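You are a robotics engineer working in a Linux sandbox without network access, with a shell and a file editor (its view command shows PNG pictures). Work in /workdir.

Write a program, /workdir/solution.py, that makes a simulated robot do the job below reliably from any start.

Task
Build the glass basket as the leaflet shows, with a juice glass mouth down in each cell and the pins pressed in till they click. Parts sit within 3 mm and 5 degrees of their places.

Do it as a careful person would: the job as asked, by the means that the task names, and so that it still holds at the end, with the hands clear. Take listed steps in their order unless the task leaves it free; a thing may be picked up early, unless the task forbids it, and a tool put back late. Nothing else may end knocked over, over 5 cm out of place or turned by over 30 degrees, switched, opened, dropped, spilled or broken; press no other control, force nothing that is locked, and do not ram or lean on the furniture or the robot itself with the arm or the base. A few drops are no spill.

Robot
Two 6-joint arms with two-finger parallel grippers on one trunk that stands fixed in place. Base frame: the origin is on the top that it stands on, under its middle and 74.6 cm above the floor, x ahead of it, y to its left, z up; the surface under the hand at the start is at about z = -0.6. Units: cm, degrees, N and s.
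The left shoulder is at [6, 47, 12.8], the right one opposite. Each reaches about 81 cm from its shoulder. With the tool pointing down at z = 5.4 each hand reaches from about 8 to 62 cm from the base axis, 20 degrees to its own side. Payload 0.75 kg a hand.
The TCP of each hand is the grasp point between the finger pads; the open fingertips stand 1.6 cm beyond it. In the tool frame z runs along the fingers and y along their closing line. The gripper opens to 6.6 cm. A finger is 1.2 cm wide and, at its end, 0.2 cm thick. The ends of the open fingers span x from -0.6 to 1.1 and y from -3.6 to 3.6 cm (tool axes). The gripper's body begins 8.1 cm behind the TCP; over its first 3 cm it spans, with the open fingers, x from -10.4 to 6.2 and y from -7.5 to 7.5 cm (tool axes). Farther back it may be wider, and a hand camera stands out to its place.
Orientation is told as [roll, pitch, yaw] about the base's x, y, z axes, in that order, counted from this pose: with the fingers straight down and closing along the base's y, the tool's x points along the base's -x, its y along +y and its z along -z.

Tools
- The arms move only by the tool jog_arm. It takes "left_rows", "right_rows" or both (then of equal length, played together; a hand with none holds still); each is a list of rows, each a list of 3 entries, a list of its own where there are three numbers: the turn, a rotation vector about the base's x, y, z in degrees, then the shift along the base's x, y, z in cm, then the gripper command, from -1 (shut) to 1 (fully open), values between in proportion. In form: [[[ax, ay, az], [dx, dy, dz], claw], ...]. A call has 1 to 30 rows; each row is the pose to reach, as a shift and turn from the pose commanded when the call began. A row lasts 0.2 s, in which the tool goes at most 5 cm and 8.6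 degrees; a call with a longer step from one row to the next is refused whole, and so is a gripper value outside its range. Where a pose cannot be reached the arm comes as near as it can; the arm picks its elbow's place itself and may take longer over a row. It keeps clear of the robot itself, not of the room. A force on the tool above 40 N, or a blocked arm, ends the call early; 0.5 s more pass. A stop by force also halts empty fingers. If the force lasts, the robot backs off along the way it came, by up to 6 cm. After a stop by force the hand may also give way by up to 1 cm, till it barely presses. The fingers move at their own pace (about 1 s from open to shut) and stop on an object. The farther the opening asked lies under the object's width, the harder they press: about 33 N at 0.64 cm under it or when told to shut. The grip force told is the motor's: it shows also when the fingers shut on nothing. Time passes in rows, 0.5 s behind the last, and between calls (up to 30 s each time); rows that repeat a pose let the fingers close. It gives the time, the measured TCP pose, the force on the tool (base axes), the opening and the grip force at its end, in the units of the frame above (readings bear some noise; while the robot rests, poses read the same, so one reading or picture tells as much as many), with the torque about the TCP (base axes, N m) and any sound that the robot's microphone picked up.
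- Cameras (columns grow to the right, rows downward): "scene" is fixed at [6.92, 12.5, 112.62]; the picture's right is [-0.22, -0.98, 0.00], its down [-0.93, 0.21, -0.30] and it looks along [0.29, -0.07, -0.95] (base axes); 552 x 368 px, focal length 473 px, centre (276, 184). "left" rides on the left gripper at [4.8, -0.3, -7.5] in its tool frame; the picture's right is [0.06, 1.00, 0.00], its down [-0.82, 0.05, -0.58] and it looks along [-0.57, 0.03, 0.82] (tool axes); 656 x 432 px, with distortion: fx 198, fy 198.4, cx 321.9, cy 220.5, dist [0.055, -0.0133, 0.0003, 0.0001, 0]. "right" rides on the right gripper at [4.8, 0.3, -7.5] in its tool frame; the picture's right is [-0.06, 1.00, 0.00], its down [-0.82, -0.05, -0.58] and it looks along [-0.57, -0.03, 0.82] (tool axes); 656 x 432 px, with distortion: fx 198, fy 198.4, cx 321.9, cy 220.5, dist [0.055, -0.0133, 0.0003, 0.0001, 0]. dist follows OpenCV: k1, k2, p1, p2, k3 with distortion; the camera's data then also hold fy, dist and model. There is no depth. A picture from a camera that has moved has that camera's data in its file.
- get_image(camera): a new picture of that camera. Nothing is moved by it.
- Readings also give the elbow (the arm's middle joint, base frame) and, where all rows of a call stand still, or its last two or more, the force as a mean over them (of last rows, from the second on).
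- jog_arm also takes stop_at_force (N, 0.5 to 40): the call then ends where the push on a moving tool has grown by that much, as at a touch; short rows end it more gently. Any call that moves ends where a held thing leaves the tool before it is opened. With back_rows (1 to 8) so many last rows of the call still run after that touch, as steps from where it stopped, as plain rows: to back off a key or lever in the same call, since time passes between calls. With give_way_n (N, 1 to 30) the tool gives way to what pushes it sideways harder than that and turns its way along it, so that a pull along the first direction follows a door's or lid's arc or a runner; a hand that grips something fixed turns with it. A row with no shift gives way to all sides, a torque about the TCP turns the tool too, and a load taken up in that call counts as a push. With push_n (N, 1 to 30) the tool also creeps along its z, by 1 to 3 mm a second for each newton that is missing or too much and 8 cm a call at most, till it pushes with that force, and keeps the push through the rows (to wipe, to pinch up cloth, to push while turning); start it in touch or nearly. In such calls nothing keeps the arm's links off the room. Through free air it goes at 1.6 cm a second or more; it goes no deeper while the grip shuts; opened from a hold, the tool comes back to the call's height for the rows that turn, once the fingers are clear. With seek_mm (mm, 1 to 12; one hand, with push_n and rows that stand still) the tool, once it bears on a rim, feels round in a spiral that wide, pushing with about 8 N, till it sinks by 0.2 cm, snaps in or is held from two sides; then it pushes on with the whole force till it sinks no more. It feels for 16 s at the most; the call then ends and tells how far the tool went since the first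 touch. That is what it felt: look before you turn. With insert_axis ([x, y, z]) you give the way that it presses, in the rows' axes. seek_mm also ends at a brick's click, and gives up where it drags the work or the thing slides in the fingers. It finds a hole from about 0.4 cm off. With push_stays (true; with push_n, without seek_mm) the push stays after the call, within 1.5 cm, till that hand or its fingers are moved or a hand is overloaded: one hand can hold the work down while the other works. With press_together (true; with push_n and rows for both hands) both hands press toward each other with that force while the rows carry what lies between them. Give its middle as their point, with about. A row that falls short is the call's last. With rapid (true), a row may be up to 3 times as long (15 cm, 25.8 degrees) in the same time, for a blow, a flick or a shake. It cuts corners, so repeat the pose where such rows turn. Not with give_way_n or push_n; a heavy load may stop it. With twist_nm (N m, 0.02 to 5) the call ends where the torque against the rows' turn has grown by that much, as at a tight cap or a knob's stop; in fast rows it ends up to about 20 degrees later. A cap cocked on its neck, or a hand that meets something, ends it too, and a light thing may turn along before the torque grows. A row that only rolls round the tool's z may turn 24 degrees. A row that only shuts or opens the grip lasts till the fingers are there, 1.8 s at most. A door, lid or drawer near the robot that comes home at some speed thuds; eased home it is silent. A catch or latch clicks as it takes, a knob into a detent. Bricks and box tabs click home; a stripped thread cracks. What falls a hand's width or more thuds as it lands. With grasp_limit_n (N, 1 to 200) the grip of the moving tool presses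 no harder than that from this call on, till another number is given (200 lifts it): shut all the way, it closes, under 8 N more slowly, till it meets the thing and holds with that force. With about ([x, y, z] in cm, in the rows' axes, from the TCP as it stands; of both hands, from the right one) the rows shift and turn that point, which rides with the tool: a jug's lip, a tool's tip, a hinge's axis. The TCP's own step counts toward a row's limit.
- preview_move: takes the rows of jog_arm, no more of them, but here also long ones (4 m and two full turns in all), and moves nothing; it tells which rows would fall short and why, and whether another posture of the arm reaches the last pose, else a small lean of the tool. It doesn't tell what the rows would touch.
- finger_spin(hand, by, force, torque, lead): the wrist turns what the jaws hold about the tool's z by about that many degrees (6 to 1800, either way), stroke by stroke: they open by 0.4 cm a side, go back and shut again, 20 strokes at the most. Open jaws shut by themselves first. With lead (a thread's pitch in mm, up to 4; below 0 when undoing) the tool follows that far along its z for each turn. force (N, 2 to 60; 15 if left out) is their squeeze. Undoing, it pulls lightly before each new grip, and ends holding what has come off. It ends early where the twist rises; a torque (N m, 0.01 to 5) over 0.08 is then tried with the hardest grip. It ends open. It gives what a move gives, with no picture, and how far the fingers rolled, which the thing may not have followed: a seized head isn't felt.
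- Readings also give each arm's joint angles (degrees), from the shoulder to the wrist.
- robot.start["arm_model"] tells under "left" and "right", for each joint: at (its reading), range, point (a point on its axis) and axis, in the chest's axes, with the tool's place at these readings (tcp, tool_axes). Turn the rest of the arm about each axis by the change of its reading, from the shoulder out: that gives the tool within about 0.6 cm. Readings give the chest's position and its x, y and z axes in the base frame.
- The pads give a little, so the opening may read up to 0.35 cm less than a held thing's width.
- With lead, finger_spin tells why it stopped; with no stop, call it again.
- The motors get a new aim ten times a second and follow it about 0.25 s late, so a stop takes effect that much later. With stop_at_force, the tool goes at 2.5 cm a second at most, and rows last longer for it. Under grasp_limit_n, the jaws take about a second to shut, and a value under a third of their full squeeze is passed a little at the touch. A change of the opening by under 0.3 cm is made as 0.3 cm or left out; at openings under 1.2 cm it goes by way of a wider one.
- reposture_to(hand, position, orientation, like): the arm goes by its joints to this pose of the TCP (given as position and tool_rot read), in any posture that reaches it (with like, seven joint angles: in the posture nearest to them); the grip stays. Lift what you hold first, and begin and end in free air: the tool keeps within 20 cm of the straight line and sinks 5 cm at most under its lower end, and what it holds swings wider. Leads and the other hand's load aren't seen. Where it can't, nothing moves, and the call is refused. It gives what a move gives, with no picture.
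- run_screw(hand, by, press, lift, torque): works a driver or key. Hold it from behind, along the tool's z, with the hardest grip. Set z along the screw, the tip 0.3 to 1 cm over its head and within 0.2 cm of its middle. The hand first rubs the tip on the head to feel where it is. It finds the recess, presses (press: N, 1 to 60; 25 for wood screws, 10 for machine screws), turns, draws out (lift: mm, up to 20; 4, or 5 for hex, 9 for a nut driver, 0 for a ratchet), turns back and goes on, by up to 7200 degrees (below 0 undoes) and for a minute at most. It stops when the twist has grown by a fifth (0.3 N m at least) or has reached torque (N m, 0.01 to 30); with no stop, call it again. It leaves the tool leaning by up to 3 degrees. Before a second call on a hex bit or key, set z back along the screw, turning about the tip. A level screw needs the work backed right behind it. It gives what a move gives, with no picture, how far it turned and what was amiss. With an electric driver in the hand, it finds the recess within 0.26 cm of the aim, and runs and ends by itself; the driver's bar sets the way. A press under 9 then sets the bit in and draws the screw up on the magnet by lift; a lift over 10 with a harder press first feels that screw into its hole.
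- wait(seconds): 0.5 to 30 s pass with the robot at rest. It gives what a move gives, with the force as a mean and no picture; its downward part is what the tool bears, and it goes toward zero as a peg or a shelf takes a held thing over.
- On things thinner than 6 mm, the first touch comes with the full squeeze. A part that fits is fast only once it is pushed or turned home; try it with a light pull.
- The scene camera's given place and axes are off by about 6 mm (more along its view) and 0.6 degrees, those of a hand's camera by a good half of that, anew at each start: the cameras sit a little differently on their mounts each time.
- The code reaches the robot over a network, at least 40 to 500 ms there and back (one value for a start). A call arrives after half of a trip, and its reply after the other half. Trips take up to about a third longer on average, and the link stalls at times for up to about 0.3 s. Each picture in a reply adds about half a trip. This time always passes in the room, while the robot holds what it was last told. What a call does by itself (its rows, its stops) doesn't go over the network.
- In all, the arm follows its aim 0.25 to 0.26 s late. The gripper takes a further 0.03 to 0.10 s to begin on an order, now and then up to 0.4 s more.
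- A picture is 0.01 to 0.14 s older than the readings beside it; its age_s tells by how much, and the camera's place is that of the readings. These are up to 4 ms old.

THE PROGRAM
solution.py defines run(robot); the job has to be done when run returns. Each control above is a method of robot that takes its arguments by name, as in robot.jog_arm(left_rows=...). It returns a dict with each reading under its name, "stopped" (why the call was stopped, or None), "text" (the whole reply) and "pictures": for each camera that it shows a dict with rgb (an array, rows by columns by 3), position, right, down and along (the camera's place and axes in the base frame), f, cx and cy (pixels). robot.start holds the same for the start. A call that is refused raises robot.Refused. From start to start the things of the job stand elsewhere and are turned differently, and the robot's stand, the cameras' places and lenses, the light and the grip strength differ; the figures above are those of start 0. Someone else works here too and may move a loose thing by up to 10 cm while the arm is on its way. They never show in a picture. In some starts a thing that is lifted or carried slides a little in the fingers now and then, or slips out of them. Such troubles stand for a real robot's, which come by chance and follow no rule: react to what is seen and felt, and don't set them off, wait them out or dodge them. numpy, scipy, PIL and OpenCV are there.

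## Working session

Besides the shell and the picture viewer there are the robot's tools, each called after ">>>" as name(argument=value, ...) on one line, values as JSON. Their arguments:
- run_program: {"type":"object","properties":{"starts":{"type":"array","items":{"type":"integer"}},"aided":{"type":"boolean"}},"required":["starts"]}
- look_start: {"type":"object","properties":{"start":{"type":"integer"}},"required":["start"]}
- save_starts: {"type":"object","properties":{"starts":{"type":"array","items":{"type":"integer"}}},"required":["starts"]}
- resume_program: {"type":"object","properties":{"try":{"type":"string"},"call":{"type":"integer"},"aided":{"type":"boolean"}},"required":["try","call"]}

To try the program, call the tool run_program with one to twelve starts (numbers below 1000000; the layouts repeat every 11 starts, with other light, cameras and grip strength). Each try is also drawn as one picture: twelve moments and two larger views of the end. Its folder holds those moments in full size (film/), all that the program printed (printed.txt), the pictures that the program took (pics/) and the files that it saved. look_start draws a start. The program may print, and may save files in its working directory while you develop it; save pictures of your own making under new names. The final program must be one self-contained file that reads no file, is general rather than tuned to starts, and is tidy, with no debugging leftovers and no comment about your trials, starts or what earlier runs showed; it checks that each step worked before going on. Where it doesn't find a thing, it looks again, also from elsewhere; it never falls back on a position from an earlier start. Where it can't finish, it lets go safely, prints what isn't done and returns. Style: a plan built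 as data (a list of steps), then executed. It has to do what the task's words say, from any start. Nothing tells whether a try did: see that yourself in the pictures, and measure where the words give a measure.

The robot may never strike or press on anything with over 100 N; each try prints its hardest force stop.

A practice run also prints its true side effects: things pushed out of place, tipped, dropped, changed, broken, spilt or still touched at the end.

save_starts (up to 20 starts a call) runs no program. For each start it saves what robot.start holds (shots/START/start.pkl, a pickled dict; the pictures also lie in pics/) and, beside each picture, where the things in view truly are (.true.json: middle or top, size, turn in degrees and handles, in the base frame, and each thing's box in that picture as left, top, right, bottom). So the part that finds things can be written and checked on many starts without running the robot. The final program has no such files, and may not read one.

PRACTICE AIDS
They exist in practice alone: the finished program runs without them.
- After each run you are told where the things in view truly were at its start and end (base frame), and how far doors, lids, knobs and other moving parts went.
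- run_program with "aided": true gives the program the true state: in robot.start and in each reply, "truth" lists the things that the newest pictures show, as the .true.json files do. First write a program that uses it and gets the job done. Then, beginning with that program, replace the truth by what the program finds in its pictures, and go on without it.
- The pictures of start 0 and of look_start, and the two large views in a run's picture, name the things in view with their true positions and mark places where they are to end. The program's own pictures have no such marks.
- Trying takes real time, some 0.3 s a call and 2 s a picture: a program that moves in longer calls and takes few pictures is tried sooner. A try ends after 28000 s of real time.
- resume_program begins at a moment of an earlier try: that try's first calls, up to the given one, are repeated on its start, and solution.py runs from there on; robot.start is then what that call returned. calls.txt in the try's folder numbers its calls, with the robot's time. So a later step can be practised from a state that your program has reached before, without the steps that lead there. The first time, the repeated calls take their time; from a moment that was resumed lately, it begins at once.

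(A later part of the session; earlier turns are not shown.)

```bash
cd /workdir && cat > dev/sum.sh <<'E'
for d in runs/$1*; do echo "== ${d#runs/} centre $(grep -c '++ centre' $d/log.txt) retries $(grep -- '-- riding' $d/log.txt | sed 's/ divider//' | awk '$5>0.7{printf "%s:%s:%s ",$1,$4,$5}') snaps $(grep -c snap $d/log.txt)"; grep -E '\?\?|!!' $d/log.txt | grep -v -E "snap|!! stopped" | sed 's/?? TROUBLE //; s/; the commanded.*//' | cut -c1-100; done
E
cat > dev/l.sh <<'E'
awk -v a=$2 -v b=$3 '$1>=a && $1<=b' runs/$1/log.txt | grep -v -E "${4:-^$}" | sed 's/sight //; s/right/R/; s/left/L/; s/ True//; s/ divider//; s/ x[0-9]* / /' | cut -c1-135
E
sh dev/sum.sh 014; sh dev/l.sh 014_start13 160 205 'True 0.[789].*at .[234]....? -'| head -50
```

```text
== 014_start11 centre 2 retries 35:long:0.87 52:long:5.31 67:long:0.91  snaps 3
103 stopped in row 7 (right hand): the force on the tool passed its limit at 40 N (the readings are 
104 !! {'stops so far': '1, the hardest at 40 N'}
106 !! {'stops so far': '1, the hardest at 40 N'}
109 !! {'stops so far': '1, the hardest at 40 N'}
110 !! {'stops so far': '1, the hardest at 40 N'}
113 !! {'stops so far': '1, the hardest at 40 N'}
114 !! {'stops so far': '1, the hardest at 40 N'}
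115 !! {'stops so far': '1, the hardest at 40 N'}
118 !! {'stops so far': '1, the hardest at 40 N'}
119 !! {'stops so far': '1, the hardest at 40 N'}
120 !! {'stops so far': '1, the hardest at 40 N'}
121 !! {'stops so far': '1, the hardest at 40 N'}
122 !! {'stops so far': '1, the hardest at 40 N'}
123 !! {'stops so far': '1, the hardest at 40 N'}
126 !! {'stops so far': '1, the hardest at 40 N'}
127 !! {'stops so far': '1, the hardest at 40 N'}
128 !! {'stops so far': '1, the hardest at 40 N'}
131 !! {'stops so far': '1, the hardest at 40 N'}
133 !! {'stops so far': '1, the hardest at 40 N'}
134 !! {'stops so far': '1, the hardest at 40 N'}
135 !! {'stops so far': '1, the hardest at 40 N'}
136 !! {'stops so far': '1, the hardest at 40 N'}
137 !! {'stops so far': '1, the hardest at 40 N'}
138 !! {'stops so far': '1, the hardest at 40 N'}
141 !! {'stops so far': '1, the hardest at 40 N'}
142 !! {'stops so far': '1, the hardest at 40 N'}
145 !! {'stops so far': '1, the hardest at 40 N'}
146 !! {'stops so far': '1, the hardest at 40 N'}
147 !! {'stops so far': '1, the hardest at 40 N'}
148 !! {'stops so far': '1, the hardest at 40 N'}
149 !! {'stops so far': '1, the hardest at 40 N'}
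152 !! {'stops so far': '1, the hardest at 40 N'}
153 !! {'stops so far': '1, the hardest at 40 N'}
154 !! {'stops so far': '1, the hardest at 40 N'}
155 !! {'stops so far': '1, the hardest at 40 N'}
156 !! {'stops so far': '1, the hardest at 40 N'}
159 !! {'stops so far': '1, the hardest at 40 N'}
160 !! {'stops so far': '1, the hardest at 40 N'}
161 !! {'stops so far': '1, the hardest at 40 N'}
164 !! {'stops so far': '1, the hardest at 40 N'}
165 !! {'stops so far': '1, the hardest at 40 N'}
167 !! {'stops so far': '1, the hardest at 40 N'}
168 !! {'stops so far': '1, the hardest at 40 N'}
169 !! {'stops so far': '1, the hardest at 40 N'}
170 !! {'stops so far': '1, the hardest at 40 N'}
171 !! {'stops so far': '1, the hardest at 40 N'}
172 !! {'stops so far': '1, the hardest at 40 N'}
173 !! {'stops so far': '1, the hardest at 40 N'}
174 !! {'stops so far': '1, the hardest at 40 N'}
177 !! {'stops so far': '1, the hardest at 40 N'}
178 !! {'stops so far': '1, the hardest at 40 N'}
181 !! {'stops so far': '1, the hardest at 40 N'}
182 !! {'stops so far': '1, the hardest at 40 N'}
183 !! {'stops so far': '1, the hardest at 40 N'}
184 !! {'stops so far': '1, the hardest at 40 N'}
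187 !! {'stops so far': '1, the hardest at 40 N'}
188 !! {'stops so far': '1, the hardest at 40 N'}
189 !! {'stops so far': '1, the hardest at 40 N'}
190 !! {'stops so far': '1, the hardest at 40 N'}
191 !! {'stops so far': '1, the hardest at 40 N'}
194 !! {'stops so far': '1, the hardest at 40 N'}
195 !! {'stops so far': '1, the hardest at 40 N'}
196 !! {'stops so far': '1, the hardest at 40 N'}
199 !! {'stops so far': '1, the hardest at 40 N'}
201 !! {'stops so far': '1, the hardest at 40 N'}
203 !! {'stops so far': '1, the hardest at 40 N'}
205 !! {'stops so far': '1, the hardest at 40 N'}
207 !! {'stops so far': '1, the hardest at 40 N'}
208 !! {'stops so far': '1, the hardest at 40 N'}
210 !! {'stops so far': '1, the hardest at 40 N'}
211 !! {'stops so far': '1, the hardest at 40 N'}
212 !! {'stops so far': '1, the hardest at 40 N'}
213 !! {'stops so far': '1, the hardest at 40 N'}
214 !! {'stops so far': '1, the hardest at 40 N'}
215 !! {'stops so far': '1, the hardest at 40 N'}
217 !! {'stops so far': '1, the hardest at 40 N'}
219 !! {'stops so far': '1, the hardest at 40 N'}
220 !! {'stops so far': '1, the hardest at 40 N'}
221 !! {'stops so far': '1, the hardest at 40 N'}
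222 !! {'stops so far': '1, the hardest at 40 N'}
223 !! {'stops so far': '1, the hardest at 40 N'}
224 !! {'stops so far': '1, the hardest at 40 N'}
225 !! {'stops so far': '1, the hardest at 40 N'}
226 !! {'stops so far': '1, the hardest at 40 N'}
229 !! {'stops so far': '1, the hardest at 40 N'}
232 !! {'stops so far': '1, the hardest at 40 N'}
233 !! {'stops so far': '1, the hardest at 40 N'}
234 !! {'stops so far': '1, the hardest at 40 N'}
235 !! {'stops so far': '1, the hardest at 40 N'}
236 !! {'stops so far': '1, the hardest at 40 N'}
237 !! {'stops so far': '1, the hardest at 40 N'}
240 !! {'stops so far': '1, the hardest at 40 N'}
241 !! {'stops so far': '1, the hardest at 40 N'}
242 !! {'stops so far': '1, the hardest at 40 N'}
243 !! {'stops so far': '1, the hardest at 40 N'}
244 !! {'stops so far': '1, the hardest at 40 N'}
247 !! {'stops so far': '1, the hardest at 40 N'}
248 !! {'stops so far': '1, the hardest at 40 N'}
249 !! {'stops so far': '1, the hardest at 40 N'}
252 !! {'stops so far': '1, the hardest at 40 N'}
254 !! {'stops so far': '1, the hardest at 40 N'}
255 !! {'stops so far': '1, the hardest at 40 N'}
257 !! {'stops so far': '1, the hardest at 40 N'}
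258 !! {'stops so far': '1, the hardest at 40 N'}
259 !! {'stops so far': '1, the hardest at 40 N'}
260 !! {'stops so far': '1, the hardest at 40 N'}
261 !! {'stops so far': '1, the hardest at 40 N'}
262 !! {'stops so far': '1, the hardest at 40 N'}
264 !! {'stops so far': '1, the hardest at 40 N'}
266 !! {'stops so far': '1, the hardest at 40 N'}
267 !! {'stops so far': '1, the hardest at 40 N'}
268 !! {'stops so far': '1, the hardest at 40 N'}
269 !! {'stops so far': '1, the hardest at 40 N'}
270 !! {'stops so far': '1, the hardest at 40 N'}
271 !! {'stops so far': '1, the hardest at 40 N'}
272 !! {'stops so far': '1, the hardest at 40 N'}
273 !! {'stops so far': '1, the hardest at 40 N'}
276 !! {'stops so far': '1, the hardest at 40 N'}
279 !! {'stops so far': '1, the hardest at 40 N'}
280 !! {'stops so far': '1, the hardest at 40 N'}
281 !! {'stops so far': '1, the hardest at 40 N'}
282 !! {'stops so far': '1, the hardest at 40 N'}
283 !! {'stops so far': '1, the hardest at 40 N'}
286 !! {'stops so far': '1, the hardest at 40 N'}
287 !! {'stops so far': '1, the hardest at 40 N'}
288 !! {'stops so far': '1, the hardest at 40 N'}
289 !! {'stops so far': '1, the hardest at 40 N'}
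290 !! {'stops so far': '1, the hardest at 40 N'}
293 !! {'stops so far': '1, the hardest at 40 N'}
294 !! {'stops so far': '1, the hardest at 40 N'}
295 !! {'stops so far': '1, the hardest at 40 N'}
298 !! {'stops so far': '1, the hardest at 40 N'}
300 !! {'stops so far': '1, the hardest at 40 N'}
301 !! {'stops so far': '1, the hardest at 40 N'}
302 the glass is not where it was
303 !! {'stops so far': '1, the hardest at 40 N'}
304 !! {'stops so far': '1, the hardest at 40 N'}
306 !! {'stops so far': '1, the hardest at 40 N'}
307 !! {'stops so far': '1, the hardest at 40 N'}
309 !! {'stops so far': '1, the hardest at 40 N'}
311 !! {'stops so far': '1, the hardest at 40 N'}
313 !! {'stops so far': '1, the hardest at 40 N'}
315 !! {'stops so far': '1, the hardest at 40 N'}
317 !! {'stops so far': '1, the hardest at 40 N'}
318 !! {'stops so far': '1, the hardest at 40 N'}
319 !! {'stops so far': '1, the hardest at 40 N'}
320 !! {'stops so far': '1, the hardest at 40 N'}
321 !! {'stops so far': '1, the hardest at 40 N'}
322 !! {'stops so far': '1, the hardest at 40 N'}
323 !! {'stops so far': '1, the hardest at 40 N'}
326 !! {'stops so far': '1, the hardest at 40 N'}
329 !! {'stops so far': '1, the hardest at 40 N'}
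330 !! {'stops so far': '1, the hardest at 40 N'}
331 !! {'stops so far': '1, the hardest at 40 N'}
332 !! {'stops so far': '1, the hardest at 40 N'}
333 !! {'stops so far': '1, the hardest at 40 N'}
336 !! {'stops so far': '1, the hardest at 40 N'}
337 !! {'stops so far': '1, the hardest at 40 N'}
338 !! {'stops so far': '1, the hardest at 40 N'}
339 !! {'stops so far': '1, the hardest at 40 N'}
340 !! {'stops so far': '1, the hardest at 40 N'}
343 !! {'stops so far': '1, the hardest at 40 N'}
344 !! {'stops so far': '1, the hardest at 40 N'}
345 !! {'stops so far': '1, the hardest at 40 N'}
348 !! {'stops so far': '1, the hardest at 40 N'}
350 !! {'stops so far': '1, the hardest at 40 N'}
352 !! {'stops so far': '1, the hardest at 40 N'}
353 !! {'stops so far': '1, the hardest at 40 N'}
354 !! {'stops so far': '1, the hardest at 40 N'}
355 !! {'stops so far': '1, the hardest at 40 N'}
356 !! {'stops so far': '1, the hardest at 40 N'}
357 !! {'stops so far': '1, the hardest at 40 N'}
358 !! {'stops so far': '1, the hardest at 40 N'}
359 !! {'stops so far': '1, the hardest at 40 N'}
361 !! {'stops so far': '1, the hardest at 40 N'}
363 !! {'stops so far': '1, the hardest at 40 N'}
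364 !! {'stops so far': '1, the hardest at 40 N'}
365 !! {'stops so far': '1, the hardest at 40 N'}
366 !! {'stops so far': '1, the hardest at 40 N'}
367 !! {'stops so far': '1, the hardest at 40 N'}
368 !! {'stops so far': '1, the hardest at 40 N'}
369 !! {'stops so far': '1, the hardest at 40 N'}
370 !! {'stops so far': '1, the hardest at 40 N'}
373 !! {'stops so far': '1, the hardest at 40 N'}
376 !! {'stops so far': '1, the hardest at 40 N'}
377 !! {'stops so far': '1, the hardest at 40 N'}
378 !! {'stops so far': '1, the hardest at 40 N'}
379 !! {'stops so far': '1, the hardest at 40 N'}
380 !! {'stops so far': '1, the hardest at 40 N'}
383 !! {'stops so far': '1, the hardest at 40 N'}
384 !! {'stops so far': '1, the hardest at 40 N'}
385 !! {'stops so far': '1, the hardest at 40 N'}
386 !! {'stops so far': '1, the hardest at 40 N'}
387 !! {'stops so far': '1, the hardest at 40 N'}
390 !! {'stops so far': '1, the hardest at 40 N'}
391 !! {'stops so far': '1, the hardest at 40 N'}
392 !! {'stops so far': '1, the hardest at 40 N'}
395 !! {'stops so far': '1, the hardest at 40 N'}
397 !! {'stops so far': '1, the hardest at 40 N'}
398 !! {'stops so far': '1, the hardest at 40 N'}
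399 !! {'stops so far': '1, the hardest at 40 N'}
400 !! {'stops so far': '1, the hardest at 40 N'}
401 !! {'stops so far': '1, the hardest at 40 N'}
402 !! {'stops so far': '1, the hardest at 40 N'}
403 !! {'stops so far': '1, the hardest at 40 N'}
404 !! {'stops so far': '1, the hardest at 40 N'}
405 !! {'stops so far': '1, the hardest at 40 N'}
406 !! {'stops so far': '1, the hardest at 40 N'}
409 !! {'stops so far': '1, the hardest at 40 N'}
411 !! {'stops so far': '1, the hardest at 40 N'}
412 !! {'stops so far': '1, the hardest at 40 N'}
414 !! {'stops so far': '1, the hardest at 40 N'}
415 !! {'stops so far': '1, the hardest at 40 N'}
416 !! {'stops so far': '1, the hardest at 40 N'}
417 !! {'stops so far': '1, the hardest at 40 N'}
418 !! {'stops so far': '1, the hardest at 40 N'}
419 !! {'stops so far': '1, the hardest at 40 N'}
420 !! {'stops so far': '1, the hardest at 40 N'}
423 !! {'stops so far': '1, the hardest at 40 N'}
426 !! {'stops so far': '1, the hardest at 40 N'}
427 !! {'stops so far': '1, the hardest at 40 N'}
428 !! {'stops so far': '1, the hardest at 40 N'}
429 !! {'stops so far': '1, the hardest at 40 N'}
430 !! {'stops so far': '1, the hardest at 40 N'}
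433 !! {'stops so far': '1, the hardest at 40 N'}
434 !! {'stops so far': '1, the hardest at 40 N'}
435 !! {'stops so far': '1, the hardest at 40 N'}
436 !! {'stops so far': '1, the hardest at 40 N'}
437 !! {'stops so far': '1, the hardest at 40 N'}
440 !! {'stops so far': '1, the hardest at 40 N'}
441 !! {'stops so far': '1, the hardest at 40 N'}
442 !! {'stops so far': '1, the hardest at 40 N'}
445 !! {'stops so far': '1, the hardest at 40 N'}
447 !! {'stops so far': '1, the hardest at 40 N'}
449 !! {'stops so far': '1, the hardest at 40 N'}
450 !! {'stops so far': '1, the hardest at 40 N'}
451 !! {'stops so far': '1, the hardest at 40 N'}
452 !! {'stops so far': '1, the hardest at 40 N'}
453 !! {'stops so far': '1, the hardest at 40 N'}
454 !! {'stops so far': '1, the hardest at 40 N'}
455 !! {'stops so far': '1, the hardest at 40 N'}
458 !! {'stops so far': '1, the hardest at 40 N'}
461 !! {'stops so far': '1, the hardest at 40 N'}
462 !! {'stops so far': '1, the hardest at 40 N'}
463 !! {'stops so far': '1, the hardest at 40 N'}
464 !! {'stops so far': '1, the hardest at 40 N'}
465 !! {'stops so far': '1, the hardest at 40 N'}
468 !! {'stops so far': '1, the hardest at 40 N'}
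469 !! {'stops so far': '1, the hardest at 40 N'}
470 !! {'stops so far': '1, the hardest at 40 N'}
471 !! {'stops so far': '1, the hardest at 40 N'}
472 !! {'stops so far': '1, the hardest at 40 N'}
475 !! {'stops so far': '1, the hardest at 40 N'}
476 !! {'stops so far': '1, the hardest at 40 N'}
477 !! {'stops so far': '1, the hardest at 40 N'}
480 !! {'stops so far': '1, the hardest at 40 N'}
482 !! {'stops so far': '1, the hardest at 40 N'}
484 !! {'stops so far': '1, the hardest at 40 N'}
485 !! {'stops so far': '1, the hardest at 40 N'}
486 !! {'stops so far': '1, the hardest at 40 N'}
487 !! {'stops so far': '1, the hardest at 40 N'}
488 !! {'stops so far': '1, the hardest at 40 N'}
489 !! {'stops so far': '1, the hardest at 40 N'}
492 !! {'stops so far': '1, the hardest at 40 N'}
495 !! {'stops so far': '1, the hardest at 40 N'}
496 !! {'stops so far': '1, the hardest at 40 N'}
497 !! {'stops so far': '1, the hardest at 40 N'}
498 !! {'stops so far': '1, the hardest at 40 N'}
499 !! {'stops so far': '1, the hardest at 40 N'}
502 !! {'stops so far': '1, the hardest at 40 N'}
503 !! {'stops so far': '1, the hardest at 40 N'}
504 !! {'stops so far': '1, the hardest at 40 N'}
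505 !! {'stops so far': '1, the hardest at 40 N'}
506 !! {'stops so far': '1, the hardest at 40 N'}
509 !! {'stops so far': '1, the hardest at 40 N'}
510 !! {'stops so far': '1, the hardest at 40 N'}
511 !! {'stops so far': '1, the hardest at 40 N'}
514 !! {'stops so far': '1, the hardest at 40 N'}
516 !! {'stops so far': '1, the hardest at 40 N'}
518 !! {'stops so far': '1, the hardest at 40 N'}
519 !! {'stops so far': '1, the hardest at 40 N'}
520 !! {'stops so far': '1, the hardest at 40 N'}
521 !! {'stops so far': '1, the hardest at 40 N'}
522 !! {'stops so far': '1, the hardest at 40 N'}
523 !! {'stops so far': '1, the hardest at 40 N'}
524 !! {'stops so far': '1, the hardest at 40 N'}
527 !! {'stops so far': '1, the hardest at 40 N'}
530 !! {'stops so far': '1, the hardest at 40 N'}
531 !! {'stops so far': '1, the hardest at 40 N'}
532 !! {'stops so far': '1, the hardest at 40 N'}
533 !! {'stops so far': '1, the hardest at 40 N'}
534 !! {'stops so far': '1, the hardest at 40 N'}
535 !! {'stops so far': '1, the hardest at 40 N'}
538 !! {'stops so far': '1, the hardest at 40 N'}
539 !! {'stops so far': '1, the hardest at 40 N'}
540 !! {'stops so far': '1, the hardest at 40 N'}
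541 !! {'stops so far': '1, the hardest at 40 N'}
542 !! {'stops so far': '1, the hardest at 40 N'}
< truncated lines 300-349 >
...': '1, the hardest at 40 N'}
615 !! {'stops so far': '1, the hardest at 40 N'}
617 !! {'stops so far': '1, the hardest at 40 N'}
618 !! {'stops so far': '1, the hardest at 40 N'}
619 !! {'stops so far': '1, the hardest at 40 N'}
621 !! {'stops so far': '1, the hardest at 40 N'}
622 !! {'stops so far': '1, the hardest at 40 N'}
623 !! {'stops so far': '1, the hardest at 40 N'}
625 !! {'stops so far': '1, the hardest at 40 N'}
626 !! {'stops so far': '1, the hardest at 40 N'}
628 !! {'stops so far': '1, the hardest at 40 N'}
629 !! {'stops so far': '1, the hardest at 40 N'}
630 !! {'stops so far': '1, the hardest at 40 N'}
631 !! {'stops so far': '1, the hardest at 40 N'}
632 !! {'stops so far': '1, the hardest at 40 N'}
633 !! {'stops so far': '1, the hardest at 40 N'}
634 !! {'stops so far': '1, the hardest at 40 N'}
635 !! {'stops so far': '1, the hardest at 40 N'}
638 !! {'stops so far': '1, the hardest at 40 N'}
641 !! {'stops so far': '1, the hardest at 40 N'}
642 !! {'stops so far': '1, the hardest at 40 N'}
643 !! {'stops so far': '1, the hardest at 40 N'}
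644 !! {'stops so far': '1, the hardest at 40 N'}
645 !! {'stops so far': '1, the hardest at 40 N'}
646 !! {'stops so far': '1, the hardest at 40 N'}
647 !! {'stops so far': '1, the hardest at 40 N'}
648 !! {'stops so far': '1, the hardest at 40 N'}
651 !! {'stops so far': '1, the hardest at 40 N'}
652 !! {'stops so far': '1, the hardest at 40 N'}
653 !! {'stops so far': '1, the hardest at 40 N'}
656 !! {'stops so far': '1, the hardest at 40 N'}
658 !! {'stops so far': '1, the hardest at 40 N'}
659 !! {'stops so far': '1, the hardest at 40 N'}
660 !! {'stops so far': '1, the hardest at 40 N'}
661 !! {'stops so far': '1, the hardest at 40 N'}
662 !! {'stops so far': '1, the hardest at 40 N'}
663 !! {'stops so far': '1, the hardest at 40 N'}
664 !! {'stops so far': '1, the hardest at 40 N'}
667 !! {'stops so far': '1, the hardest at 40 N'}
670 !! {'stops so far': '1, the hardest at 40 N'}
671 !! {'stops so far': '1, the hardest at 40 N'}
672 !! {'stops so far': '1, the hardest at 40 N'}
673 !! {'stops so far': '1, the hardest at 40 N'}
674 !! {'stops so far': '1, the hardest at 40 N'}
675 !! {'stops so far': '1, the hardest at 40 N'}
676 !! {'stops so far': '1, the hardest at 40 N'}
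679 !! {'stops so far': '1, the hardest at 40 N'}
680 !! {'stops so far': '1, the hardest at 40 N'}
681 !! {'stops so far': '1, the hardest at 40 N'}
684 !! {'stops so far': '1, the hardest at 40 N'}
686 !! {'stops so far': '1, the hardest at 40 N'}
687 !! {'stops so far': '1, the hardest at 40 N'}
688 !! {'stops so far': '1, the hardest at 40 N'}
689 !! {'stops so far': '1, the hardest at 40 N'}
690 !! {'stops so far': '1, the hardest at 40 N'}
691 !! {'stops so far': '1, the hardest at 40 N'}
694 !! {'stops so far': '1, the hardest at 40 N'}
697 !! {'stops so far': '1, the hardest at 40 N'}
698 !! {'stops so far': '1, the hardest at 40 N'}
699 !! {'stops so far': '1, the hardest at 40 N'}
700 !! {'stops so far': '1, the hardest at 40 N'}
701 !! {'stops so far': '1, the hardest at 40 N'}
704 !! {'stops so far': '1, the hardest at 40 N'}
705 !! {'stops so far': '1, the hardest at 40 N'}
706 !! {'stops so far': '1, the hardest at 40 N'}
709 !! {'stops so far': '1, the hardest at 40 N'}
711 !! {'stops so far': '1, the hardest at 40 N'}
712 !! {'stops so far': '1, the hardest at 40 N'}
713 !! {'stops so far': '1, the hardest at 40 N'}
714 !! {'stops so far': '1, the hardest at 40 N'}
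715 !! {'stops so far': '1, the hardest at 40 N'}
716 !! {'stops so far': '1, the hardest at 40 N'}
717 !! {'stops so far': '1, the hardest at 40 N'}
718 !! {'stops so far': '1, the hardest at 40 N'}
719 !! {'stops so far': '1, the hardest at 40 N'}
722 !! {'stops so far': '1, the hardest at 40 N'}
725 !! {'stops so far': '1, the hardest at 40 N'}
726 !! {'stops so far': '1, the hardest at 40 N'}
727 !! {'stops so far': '1, the hardest at 40 N'}
728 !! {'stops so far': '1, the hardest at 40 N'}
729 !! {'stops so far': '1, the hardest at 40 N'}
732 !! {'stops so far': '1, the hardest at 40 N'}
733 !! {'stops so far': '1, the hardest at 40 N'}
734 !! {'stops so far': '1, the hardest at 40 N'}
737 !! {'stops so far': '1, the hardest at 40 N'}
740 !! {'stops so far': '1, the hardest at 40 N'}
741 !! {'stops so far': '1, the hardest at 40 N'}
742 !! {'stops so far': '1, the hardest at 40 N'}
743 !! {'stops so far': '1, the hardest at 40 N'}
744 !! {'stops so far': '1, the hardest at 40 N'}
745 !! {'stops so far': '1, the hardest at 40 N'}
746 !! {'stops so far': '1, the hardest at 40 N'}
747 !! {'stops so far': '1, the hardest at 40 N'}
748 !! {'stops so far': '1, the hardest at 40 N'}
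749 !! {'stops so far': '1, the hardest at 40 N'}
750 !! {'stops so far': '1, the hardest at 40 N'}
752 !! {'stops so far': '1, the hardest at 40 N'}
753 !! {'stops so far': '1, the hardest at 40 N'}
756 !! {'stops so far': '1, the hardest at 40 N'}
759 !! {'stops so far': '1, the hardest at 40 N'}
760 !! {'stops so far': '1, the hardest at 40 N'}
761 !! {'stops so far': '1, the hardest at 40 N'}
762 !! {'stops so far': '1, the hardest at 40 N'}
763 !! {'stops so far': '1, the hardest at 40 N'}
764 !! {'stops so far': '1, the hardest at 40 N'}
765 !! {'stops so far': '1, the hardest at 40 N'}
766 !! {'stops so far': '1, the hardest at 40 N'}
767 !! {'stops so far': '1, the hardest at 40 N'}
768 !! {'stops so far': '1, the hardest at 40 N'}
769 !! {'stops so far': '1, the hardest at 40 N'}
770 !! {'stops so far': '1, the hardest at 40 N'}
771 !! {'stops so far': '1, the hardest at 40 N'}
772 stopped in row 12 (right hand): the force on the tool passed its limit at 43 N (the readings are
773 !! {'stops so far': '2, the hardest at 43 N'}
774 !! {'stops so far': '2, the hardest at 43 N'}
775 !! {'stops so far': '2, the hardest at 43 N'}
776 !! {'stops so far': '2, the hardest at 43 N'}
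777 !! {'stops so far': '2, the hardest at 43 N'}
779 !! {'stops so far': '2, the hardest at 43 N'}
780 !! {'stops so far': '2, the hardest at 43 N'}
783 !! {'stops so far': '2, the hardest at 43 N'}
784 !! {'stops so far': '2, the hardest at 43 N'}
785 !! {'stops so far': '2, the hardest at 43 N'}
786 !! {'stops so far': '2, the hardest at 43 N'}
787 !! {'stops so far': '2, the hardest at 43 N'}
788 !! {'stops so far': '2, the hardest at 43 N'}
789 !! {'stops so far': '2, the hardest at 43 N'}
790 !! {'stops so far': '2, the hardest at 43 N'}
791 !! {'stops so far': '2, the hardest at 43 N'}
792 !! {'stops so far': '2, the hardest at 43 N'}
793 !! {'stops so far': '2, the hardest at 43 N'}
795 the pin has not clicked home
796 !! {'stops so far': '2, the hardest at 43 N'}
797 !! {'stops so far': '2, the hardest at 43 N'}
799 !! {'stops so far': '2, the hardest at 43 N'}
800 !! {'stops so far': '2, the hardest at 43 N'}
803 !! {'stops so far': '2, the hardest at 43 N'}
804 !! {'stops so far': '2, the hardest at 43 N'}
805 !! {'stops so far': '2, the hardest at 43 N'}
806 !! {'stops so far': '2, the hardest at 43 N'}
807 !! {'stops so far': '2, the hardest at 43 N'}
808 !! {'stops so far': '2, the hardest at 43 N'}
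809 !! {'stops so far': '2, the hardest at 43 N'}
810 !! {'stops so far': '2, the hardest at 43 N'}
811 !! {'stops so far': '2, the hardest at 43 N'}
812 !! {'stops so far': '2, the hardest at 43 N'}
814 the pin has not clicked home
815 !! {'stops so far': '2, the hardest at 43 N'}
816 !! {'stops so far': '2, the hardest at 43 N'}
818 !! {'stops so far': '2, the hardest at 43 N'}
819 !! {'stops so far': '2, the hardest at 43 N'}
822 !! {'stops so far': '2, the hardest at 43 N'}
823 !! {'stops so far': '2, the hardest at 43 N'}
824 !! {'stops so far': '2, the hardest at 43 N'}
825 !! {'stops so far': '2, the hardest at 43 N'}
826 !! {'stops so far': '2, the hardest at 43 N'}
827 !! {'stops so far': '2, the hardest at 43 N'}
828 !! {'stops so far': '2, the hardest at 43 N'}
829 !! {'stops so far': '2, the hardest at 43 N'}
830 !! {'stops so far': '2, the hardest at 43 N'}
831 !! {'stops so far': '2, the hardest at 43 N'}
834 !! {'stops so far': '2, the hardest at 43 N'}
835 !! {'stops so far': '2, the hardest at 43 N'}
838 !! {'stops so far': '2, the hardest at 43 N'}
839 !! {'stops so far': '2, the hardest at 43 N'}
840 !! {'stops so far': '2, the hardest at 43 N'}
841 !! {'stops so far': '2, the hardest at 43 N'}
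842 !! {'stops so far': '2, the hardest at 43 N'}
843 !! {'stops so far': '2, the hardest at 43 N'}
844 !! {'stops so far': '2, the hardest at 43 N'}
845 !! {'stops so far': '2, the hardest at 43 N'}
846 !! {'stops so far': '2, the hardest at 43 N'}
847 !! {'stops so far': '2, the hardest at 43 N'}
848 !! {'stops so far': '2, the hardest at 43 N'}
849 !! {'stops so far': '2, the hardest at 43 N'}
851 !! {'stops so far': '2, the hardest at 43 N'}
852 !! {'stops so far': '2, the hardest at 43 N'}
855 !! {'stops so far': '2, the hardest at 43 N'}
858 !! {'stops so far': '2, the hardest at 43 N'}
859 !! {'stops so far': '2, the hardest at 43 N'}
860 !! {'stops so far': '2, the hardest at 43 N'}
861 !! {'stops so far': '2, the hardest at 43 N'}
862 !! {'stops so far': '2, the hardest at 43 N'}
863 !! {'stops so far': '2, the hardest at 43 N'}
864 !! {'stops so far': '2, the hardest at 43 N'}
865 !! {'stops so far': '2, the hardest at 43 N'}
866 !! {'stops so far': '2, the hardest at 43 N'}
867 !! {'stops so far': '2, the hardest at 43 N'}
869 !! {'stops so far': '2, the hardest at 43 N'}
870 !! {'stops so far': '2, the hardest at 43 N'}
873 !! {'stops so far': '2, the hardest at 43 N'}
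874 !! {'stops so far': '2, the hardest at 43 N'}
876 !! {'stops so far': '2, the hardest at 43 N'}
877 !! {'stops so far': '2, the hardest at 43 N'}
878 !! {'stops so far': '2, the hardest at 43 N'}
879 !! {'stops so far': '2, the hardest at 43 N'}
880 !! {'stops so far': '2, the hardest at 43 N'}
881 !! {'stops so far': '2, the hardest at 43 N'}
882 !! {'stops so far': '2, the hardest at 43 N'}
883 !! {'stops so far': '2, the hardest at 43 N'}
886 !! {'stops so far': '2, the hardest at 43 N'}
889 !! {'stops so far': '2, the hardest at 43 N'}
890 !! {'stops so far': '2, the hardest at 43 N'}
891 !! {'stops so far': '2, the hardest at 43 N'}
892 !! {'stops so far': '2, the hardest at 43 N'}
893 !! {'stops so far': '2, the hardest at 43 N'}
896 !! {'stops so far': '2, the hardest at 43 N'}
897 !! {'stops so far': '2, the hardest at 43 N'}
898 !! {'stops so far': '2, the hardest at 43 N'}
901 !! {'stops so far': '2, the hardest at 43 N'}
== 014_start12 centre 2 retries 634:pin:2.56 646:pin:2.55 657:pin:2.55 668:pin:2.5  snaps 4
778 the pin has not clicked home
== 014_start13 centre 0 retries 40:long:1.32 52:long:1.39 68:long:5.43 112:long:1.07  snaps 0
208 the glass is not where it was
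218 the glass is not where it was
228 the glass is not where it was
238 the glass is not where it was
248 the glass is not where it was
== 014_start14 centre 0 retries  snaps 0
321 the fingers missed the glass
342 the fingers missed the glass
363 the fingers missed the glass
383 the fingers missed the glass
405 the fingers missed the glass
== 014_start15 centre 1 retries  snaps 0
569 stopped in row 10 (left hand): the held thing left the tool
587 the frame is not to be seen
603 the frame is not to be seen
619 the frame is not to be seen
635 the frame is not to be seen
== 014_start17 centre 0 retries  snaps 4
723 the pin has not clicked home
160 slide R [34.8 2.27 6.68] off [.03 -.01 -.05 -.23 -.21 -.26] F [.7 2.3 .9] gap 0.31
161 slide R [34.8 2.27 5.89] off [.03 0 .06 -.24 -.23 -.29] F [1 .5 1.4] gap 0.31
162 slide R [34.8 2.27 5.1] off [.06 .01 .09 -.32 -.24 -.19] F [-.2 .9 2.3] gap 0.31
163 slide R [34.8 2.27 4.31] off [.06 .01 .04 -.33 -.27 -.34] F [-.3 1.1 2.5] gap 0.31
165 R pic165 basket False 0.00 n0 [0 0 0 0 0 0] at [34.2 -1.53 5.79]
165 L pic164 short 0.73 n111 [.13 .01 -.06 -.45 1.3 -.49] at [34.9 2.24 5.22]
165 -- riding short -0.12 [.16 -.02 -.27 -.78 1.03 -.77]
166 grip R 1.21 1.22 0.0 moved [-.02 .01 -.25 .09 -.03 .34]
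167 slide R [34.8 2.29 8.7] off [.04 -0 .15 .19 -.22 -.25] F [.2 .1 -5] gap 1.22
168 grip R 6.6 6.58 0.1 moved [.01 .06 .25 -.07 .02 .06]
170 R pic170 basket 0.62 n401 [-.01 -.01 .01 -.05 -.03 -.03] at [34.2 -1.53 5.8]
170 L pic169 short 0.63 n116 [-0 .03 0 -1.63 .65 .01] at [34.8 2.28 4.99]
170 ++ placed short [-.01 .03 0 -1.72 .38 0]
170 == choose short 1.5 R tip [0 .6 -2.36] tilt 46 skew -4 from [59.7 -4.77 5.17]
172 travel R [59.6 -5.05 9.06] off [.25 -.45 -.22 -.51 -.24 -.1] q [29 55 38 38 59 -69]
173 R pic173 rack 0.95 n115 [.08 .03 -.02 .08 -.37 .04] at [50.7 -3.68 -1.27]
173 R pic173 short 0.99 n84 [-0 0 -.01 .32 -.05 .02] at [59.7 -4.74 5.13]
174 grip R 1.6 1.63 0.1 moved [.09 .16 .13 .5 -.38 .14]
175 slide R [59.6 -5.02 7.31] off [-.15 -.06 -.39 -.28 .06 .33] F [5.5 2.3 1.6] gap 1.63
176 slide R [59.6 -5.02 7.31] off [-.05 .07 .3 .12 -.16 .34] F [-12.4 -5.6 -.7] gap 1.63
177 slide R [59.6 -5.02 4.15] off [-.08 -.03 .07 .23 -.05 -.11] F [1.7 1.6 1.7] gap 1.63
178 grip R 0 0.34 24.5 moved [-0 .01 -.08 -0 .29 -.21]
179 slide R [59.5 -5.04 7.53] off [-.09 .18 -.13 -0 .05 .35] F [.6 0 -4] gap 0.31
181 travel R [33.2 -5.26 12.5] off [-.19 .57 .16 .63 -.06 -.19] q [75 25 86 -52 69 102]
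183 R pic183 basket 0.61 n381 [.05 -.03 .02 .08 -.02 .07] at [34.2 -1.55 5.76]
184 slide R [33.2 -5.27 11.1] off [.12 .16 .15 .55 -.05 -.33] F [.5 2.3 1.1] gap 0.31
186 R pic186 basket 0.62 n394 [-.01 .01 -.01 0 -.08 .03] at [34.1 -1.55 5.76]
187 slide R [33.3 -5.27 10.6] off [.07 .08 .01 .07 -.13 .14] F [.1 2.1 2] gap 0.31
188 slide R [33.3 -5.27 10.6] off [-.05 -.15 -.14 -.28 .24 -.2] F [.4 -1.4 -.6] gap 0.31
189 slide R [33.3 -5.27 10.6] off [.04 -.04 -.07 -.05 -.01 -.11] F [-.8 -2.7 -1.3] gap 0.31
190 slide R [33.3 -5.27 9.77] off [.05 .06 .21 .46 -.24 .13] F [.5 1.9 1.6] gap 0.31
191 slide R [33.3 -5.27 8.92] off [.04 -.06 .22 .38 -.27 .01] F [.6 1.4 2.5] gap 0.31
192 slide R [33.3 -5.27 8.07] off [.07 -.08 .18 .31 -.3 -0] F [0 -.2 2.8] gap 0.31
194 R pic194 basket 0.42 n283 [-0 -.03 .03 -.04 -.06 0] at [34.1 -1.54 5.76]
194 -- riding short -0.12 [.04 -.01 -.16 -.41 .26 -.62]
195 slide R [33.3 -5.31 7.56] off [.05 -.01 .2 .04 .04 -.14] F [1 3.4 1.1] gap 0.31
196 slide R [33.3 -5.31 6.75] off [.05 -.02 .14 .02 -.11 .01] F [-.5 1.5 1.9] gap 0.31
197 slide R [33.3 -5.31 5.93] off [.06 -.03 .1 .01 -.16 -.03] F [-.2 .9 2.3] gap 0.31
199 R pic199 basket 0.64 n95 [-.01 .01 -.01 .01 -0 -.03] at [34.2 -1.54 5.76]
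199 -- riding short -0.06 [0 -.04 -.14 .38 -.53 -.03]
200 grip R 1.21 1.22 0.1 moved [.03 .02 .01 -.03 -.2 .1]
201 slide R [33.4 -5.34 10.6] off [-.07 .03 .29 .13 -.11 .3] F [1.1 -.3 -5.2] gap 1.22
202 grip R 6.6 6.55 0.0 moved [-.04 .04 .04 .14 .08 -.05]
203 L pic203 basket 0.69 n608 [-0 -0 -0 .01 -0 -.03] at [34.1 -1.54 5.76]
204 R pic204 basket 0.62 n445 [.02 .01 -.01 -.01 -.06 .07] at [34.2 -1.54 5.76]
204 ++ placed short [.15 .01 .06 -1.91 -.2 -.11]
205 travel R [31 -29.8 29.8] off [.23 -.14 .29 -.3 -.62 -.78] q [35 -10 86 -3 102 18]
```

```bash
cd /workdir && cat dev/trace.py && cat dev/sum.sh dev/l.sh && wc src/*.py && ls runs | tail -20
```

```text
# ======================================================== development tracing
import pickle, traceback, sys, time
np.set_printoptions(suppress=True, linewidth=250, precision=2)
_T = dict(n=0, t=0, depth=0); _MOVES = []; _FITS = []; _LOG = open('log.txt', 'w')
def _fmt(x): return '[' + ' '.join(f'{v:.2f}'.rstrip('0').rstrip('.').replace('0.', '.') if abs(v) < 1 else f'{v:.3g}' for v in x) + ']' if isinstance(x, (np.ndarray, list)) and not isinstance(x[0], str) else x
def _log(*a): _print(_T['n'], *[_fmt(x) for x in a], file=_LOG, flush=True)
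class _Robot:
    def __init__(s, r): s.r, s.start, s.Refused = r, r.start, r.Refused
    def __getattr__(s, name):
        def call(**k):
            _T['n'] += 1; r = getattr(s.r, name)(**k); _T['t'] = r.get('t', _T['t'])
            if name != 'get_image': _T['reply'] = r; 'click' in r['text'] and _log('!! CLICK', [l for l in r['text'].split(chr(10)) if 'click' in l])
            extra = {a: b for a, b in r.items() if a not in s.start and 'mean' not in a and a != 'taken' and 'allow' not in a}
            if extra or r.get('stopped'): _log('!!', r.get('stopped') or str(extra)[:200])
            return r
        return call
def _wrap(owner, name, after=None, before=None):
    old = globals()[name] if owner is None else getattr(owner, name)
    def new(*a, **k):
        st = before(*a, **k) if before else None
        _T['depth'] += 1
        try: r = old(*a, **k)
        finally: _T['depth'] -= 1
        if after: after(r, st, *a, **k)
        return r
    globals().__setitem__(name, new) if owner is None else setattr(owner, name, new)
_wrap(View, '__init__', lambda r, st, v, p, h: v.__dict__.update(n=_T['n']))
_wrap(View, 'fit', lambda r, st, v, *a: _T.setdefault('fits', []).append(r))
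_wrap(View, 'locate', lambda r, st, *a: _T.update(located=r))
def _seen(word):
    def before(sc, h, th, *a, **k): h.look(); _T.update(fits=[], pre=dict(prior=th.pose, cam0=h.camera.pose, tool0=h.pose, doubt=sc.belief.doubt(sc.sensitivity(h, th)), blocks=sc.surroundings(h, th).blocks.astype(np.float32))); return th.pose
    def after(r, st, sc, h, th, *a, **k):
        b = _T['located'] if word == 'sight' else max(_T['fits'], key=lambda f: f.score * (f.count > 40), default=None)
        if b is None: return _log(word, h.side, th.kind.name, r, 'no fits')
        _log(word, h.side, f'pic{h.look().n}', th.kind.name, r, f'{b.score:.2f} n{b.count} x{len(_T["fits"])}', gap_to(b.pose, st), 'at', th.pose[:3, 3])
        _FITS.append(dict(n=h.look().n, side=h.side, kind=th.kind.name, ok=r, score=b.score, pose=th.pose if r else b.pose, tool=h.pose, camera=h.camera.pose, gap=h.gap, all=[(t.kind.name, t.pose) for t in sc.things if t is not th], **_T['pre']))
    _wrap(Scene, word, after, before)
_seen('sight'); _seen('seek')
_wrap(Scene, 'calibrate', lambda r, st, sc, h: _log('calibrate', h.side, r, sc.belief.mean[h.camera.part]))
_wrap(Scene, '__init__', lambda r, st, sc, *a: _T.update(scene=sc))
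_wrap(Hand, 'play', lambda r, st, h, path, free=True, **k: _MOVES.append(dict(n=_T['n'], side=h.side, q0=st[0], slack=st[1], path=np.array(path), q=h.arm.joints, free=free, load=h.load is not None, C=h.command, sense=h.sense)), lambda h, *a, **k: (h.arm.joints, h.sense))
_wrap(Hand, 'slide', lambda r, st, h, goal, *a, **k: _log('slide', h.side, goal[:3, 3], 'off', gap_to(h.pose, goal), 'F', r[h.side + '_ft_force'], 'gap', h.gap))
_wrap(Hand, 'grip', lambda r, st, h, o, **k: _log('grip', h.side, round(o, 2), h.gap, _T['reply'][h.side + '_finger_force'], 'moved', gap_to(h.pose, st)), lambda h, *a, **k: h.pose)
_wrap(None, 'travel', lambda r, st, sc, h, goal, *a, **k: _log('travel', h.side, goal[:3, 3], 'off', gap_to(h.pose, goal), 'q', h.arm.joints.round()))
_wrap(None, 'choose', lambda w, st, *a: _log('== choose', w.part.kind.name, f'{w.cost:.1f}', w.hand.side, 'tip', (w.grip.tool @ FINGERTIPS)[:3, 3], 'tilt', round(180 - lean(w.grip.tool)), 'skew', w.grip.skew, 'from', w.part.pose[:3, 3]))
_wrap(None, 'riding', lambda r, st, p, f: _log('-- riding', p.kind.name, round(r, 2), gap_to(p.pose, f)))
_wrap(None, 'spot_glasses', lambda r, st, sc, h, *a: _log('spot', f'pic{h.look().n}', *[f'{"du"[int(g.pose[2, 2] < 0)]}{g.pose[:2, 3].round(1)}' for g in sc.loose(GLASS)]))
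_wrap(None, 'confirm', lambda r, st, sc, p, h: _log('++ placed', p.kind.name, gap_to(p.local, st)), lambda sc, p, h: p.local)
_wrap(None, 'centre', None, lambda *a: _log('++ centre'))
Trouble.__init__ = lambda s, m='': (_log('?? TROUBLE', m), _T.update(tr=_T.get('tr', 0) + 1, last=f"{_T['n']} {m}"), Exception.__init__(s, m))[2]
_print = print
def print(*a): _log('>>', *a)
_run = run
def run(robot):
    t = time.process_time()
    try: _run(_Robot(robot))
    except Exception: _print(traceback.format_exc()[-400:]); _log(traceback.format_exc())
    sc = _T['scene']; _log('cal', *[sc.belief.mean[h.arm.part] for h in sc.hands], 'table', sc.table.pose[2, 3], 'cpu', time.process_time() - t)
    _print('built', len(sc.done), '/', len(PLAN), 'troubles', _T.get('tr', 0), _T.get('last', '')[:90])
    pickle.dump(dict(moves=_MOVES, fits=_FITS), open('trace.pkl', 'wb'))
for d in runs/$1*; do echo "== ${d#runs/} centre $(grep -c '++ centre' $d/log.txt) retries $(grep -- '-- riding' $d/log.txt | sed 's/ divider//' | awk '$5>0.7{printf "%s:%s:%s ",$1,$4,$5}') snaps $(grep -c snap $d/log.txt)"; grep -E '\?\?|!!' $d/log.txt | grep -v -E "snap|!! stopped" | sed 's/?? TROUBLE //; s/; the commanded.*//' | cut -c1-100; done
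awk -v a=$2 -v b=$3 '$1>=a && $1<=b' runs/$1/log.txt | grep -v -E "${4:-^$}" | sed 's/sight //; s/right/R/; s/left/L/; s/ True//; s/ divider//; s/ x[0-9]* / /' | cut -c1-135
   93   286  2366 src/a_math.py
   87   533  4386 src/b_shape.py
  161  1096  7499 src/c_parts.py
  208  1575 12535 src/d_vision.py
   72   288  2752 src/e_belief.py
  188  1104  9545 src/f_arm.py
  182  1152  9372 src/g_scene.py
  104   666  5095 src/h_moves.py
   99   572  4506 src/i_steps.py
  273  1356 11680 src/j_handling.py
   64   482  3334 src/k_plan.py
 1531  9110 73070 total
011_start0
011_start1
011_start3
011_start4
011_start5
011_start8
012_start0
012_start4
013_start0
013_start1
013_start3
013_start4
013_start5
013_start8
014_start11
014_start12
014_start13
014_start14
014_start15
014_start17
```

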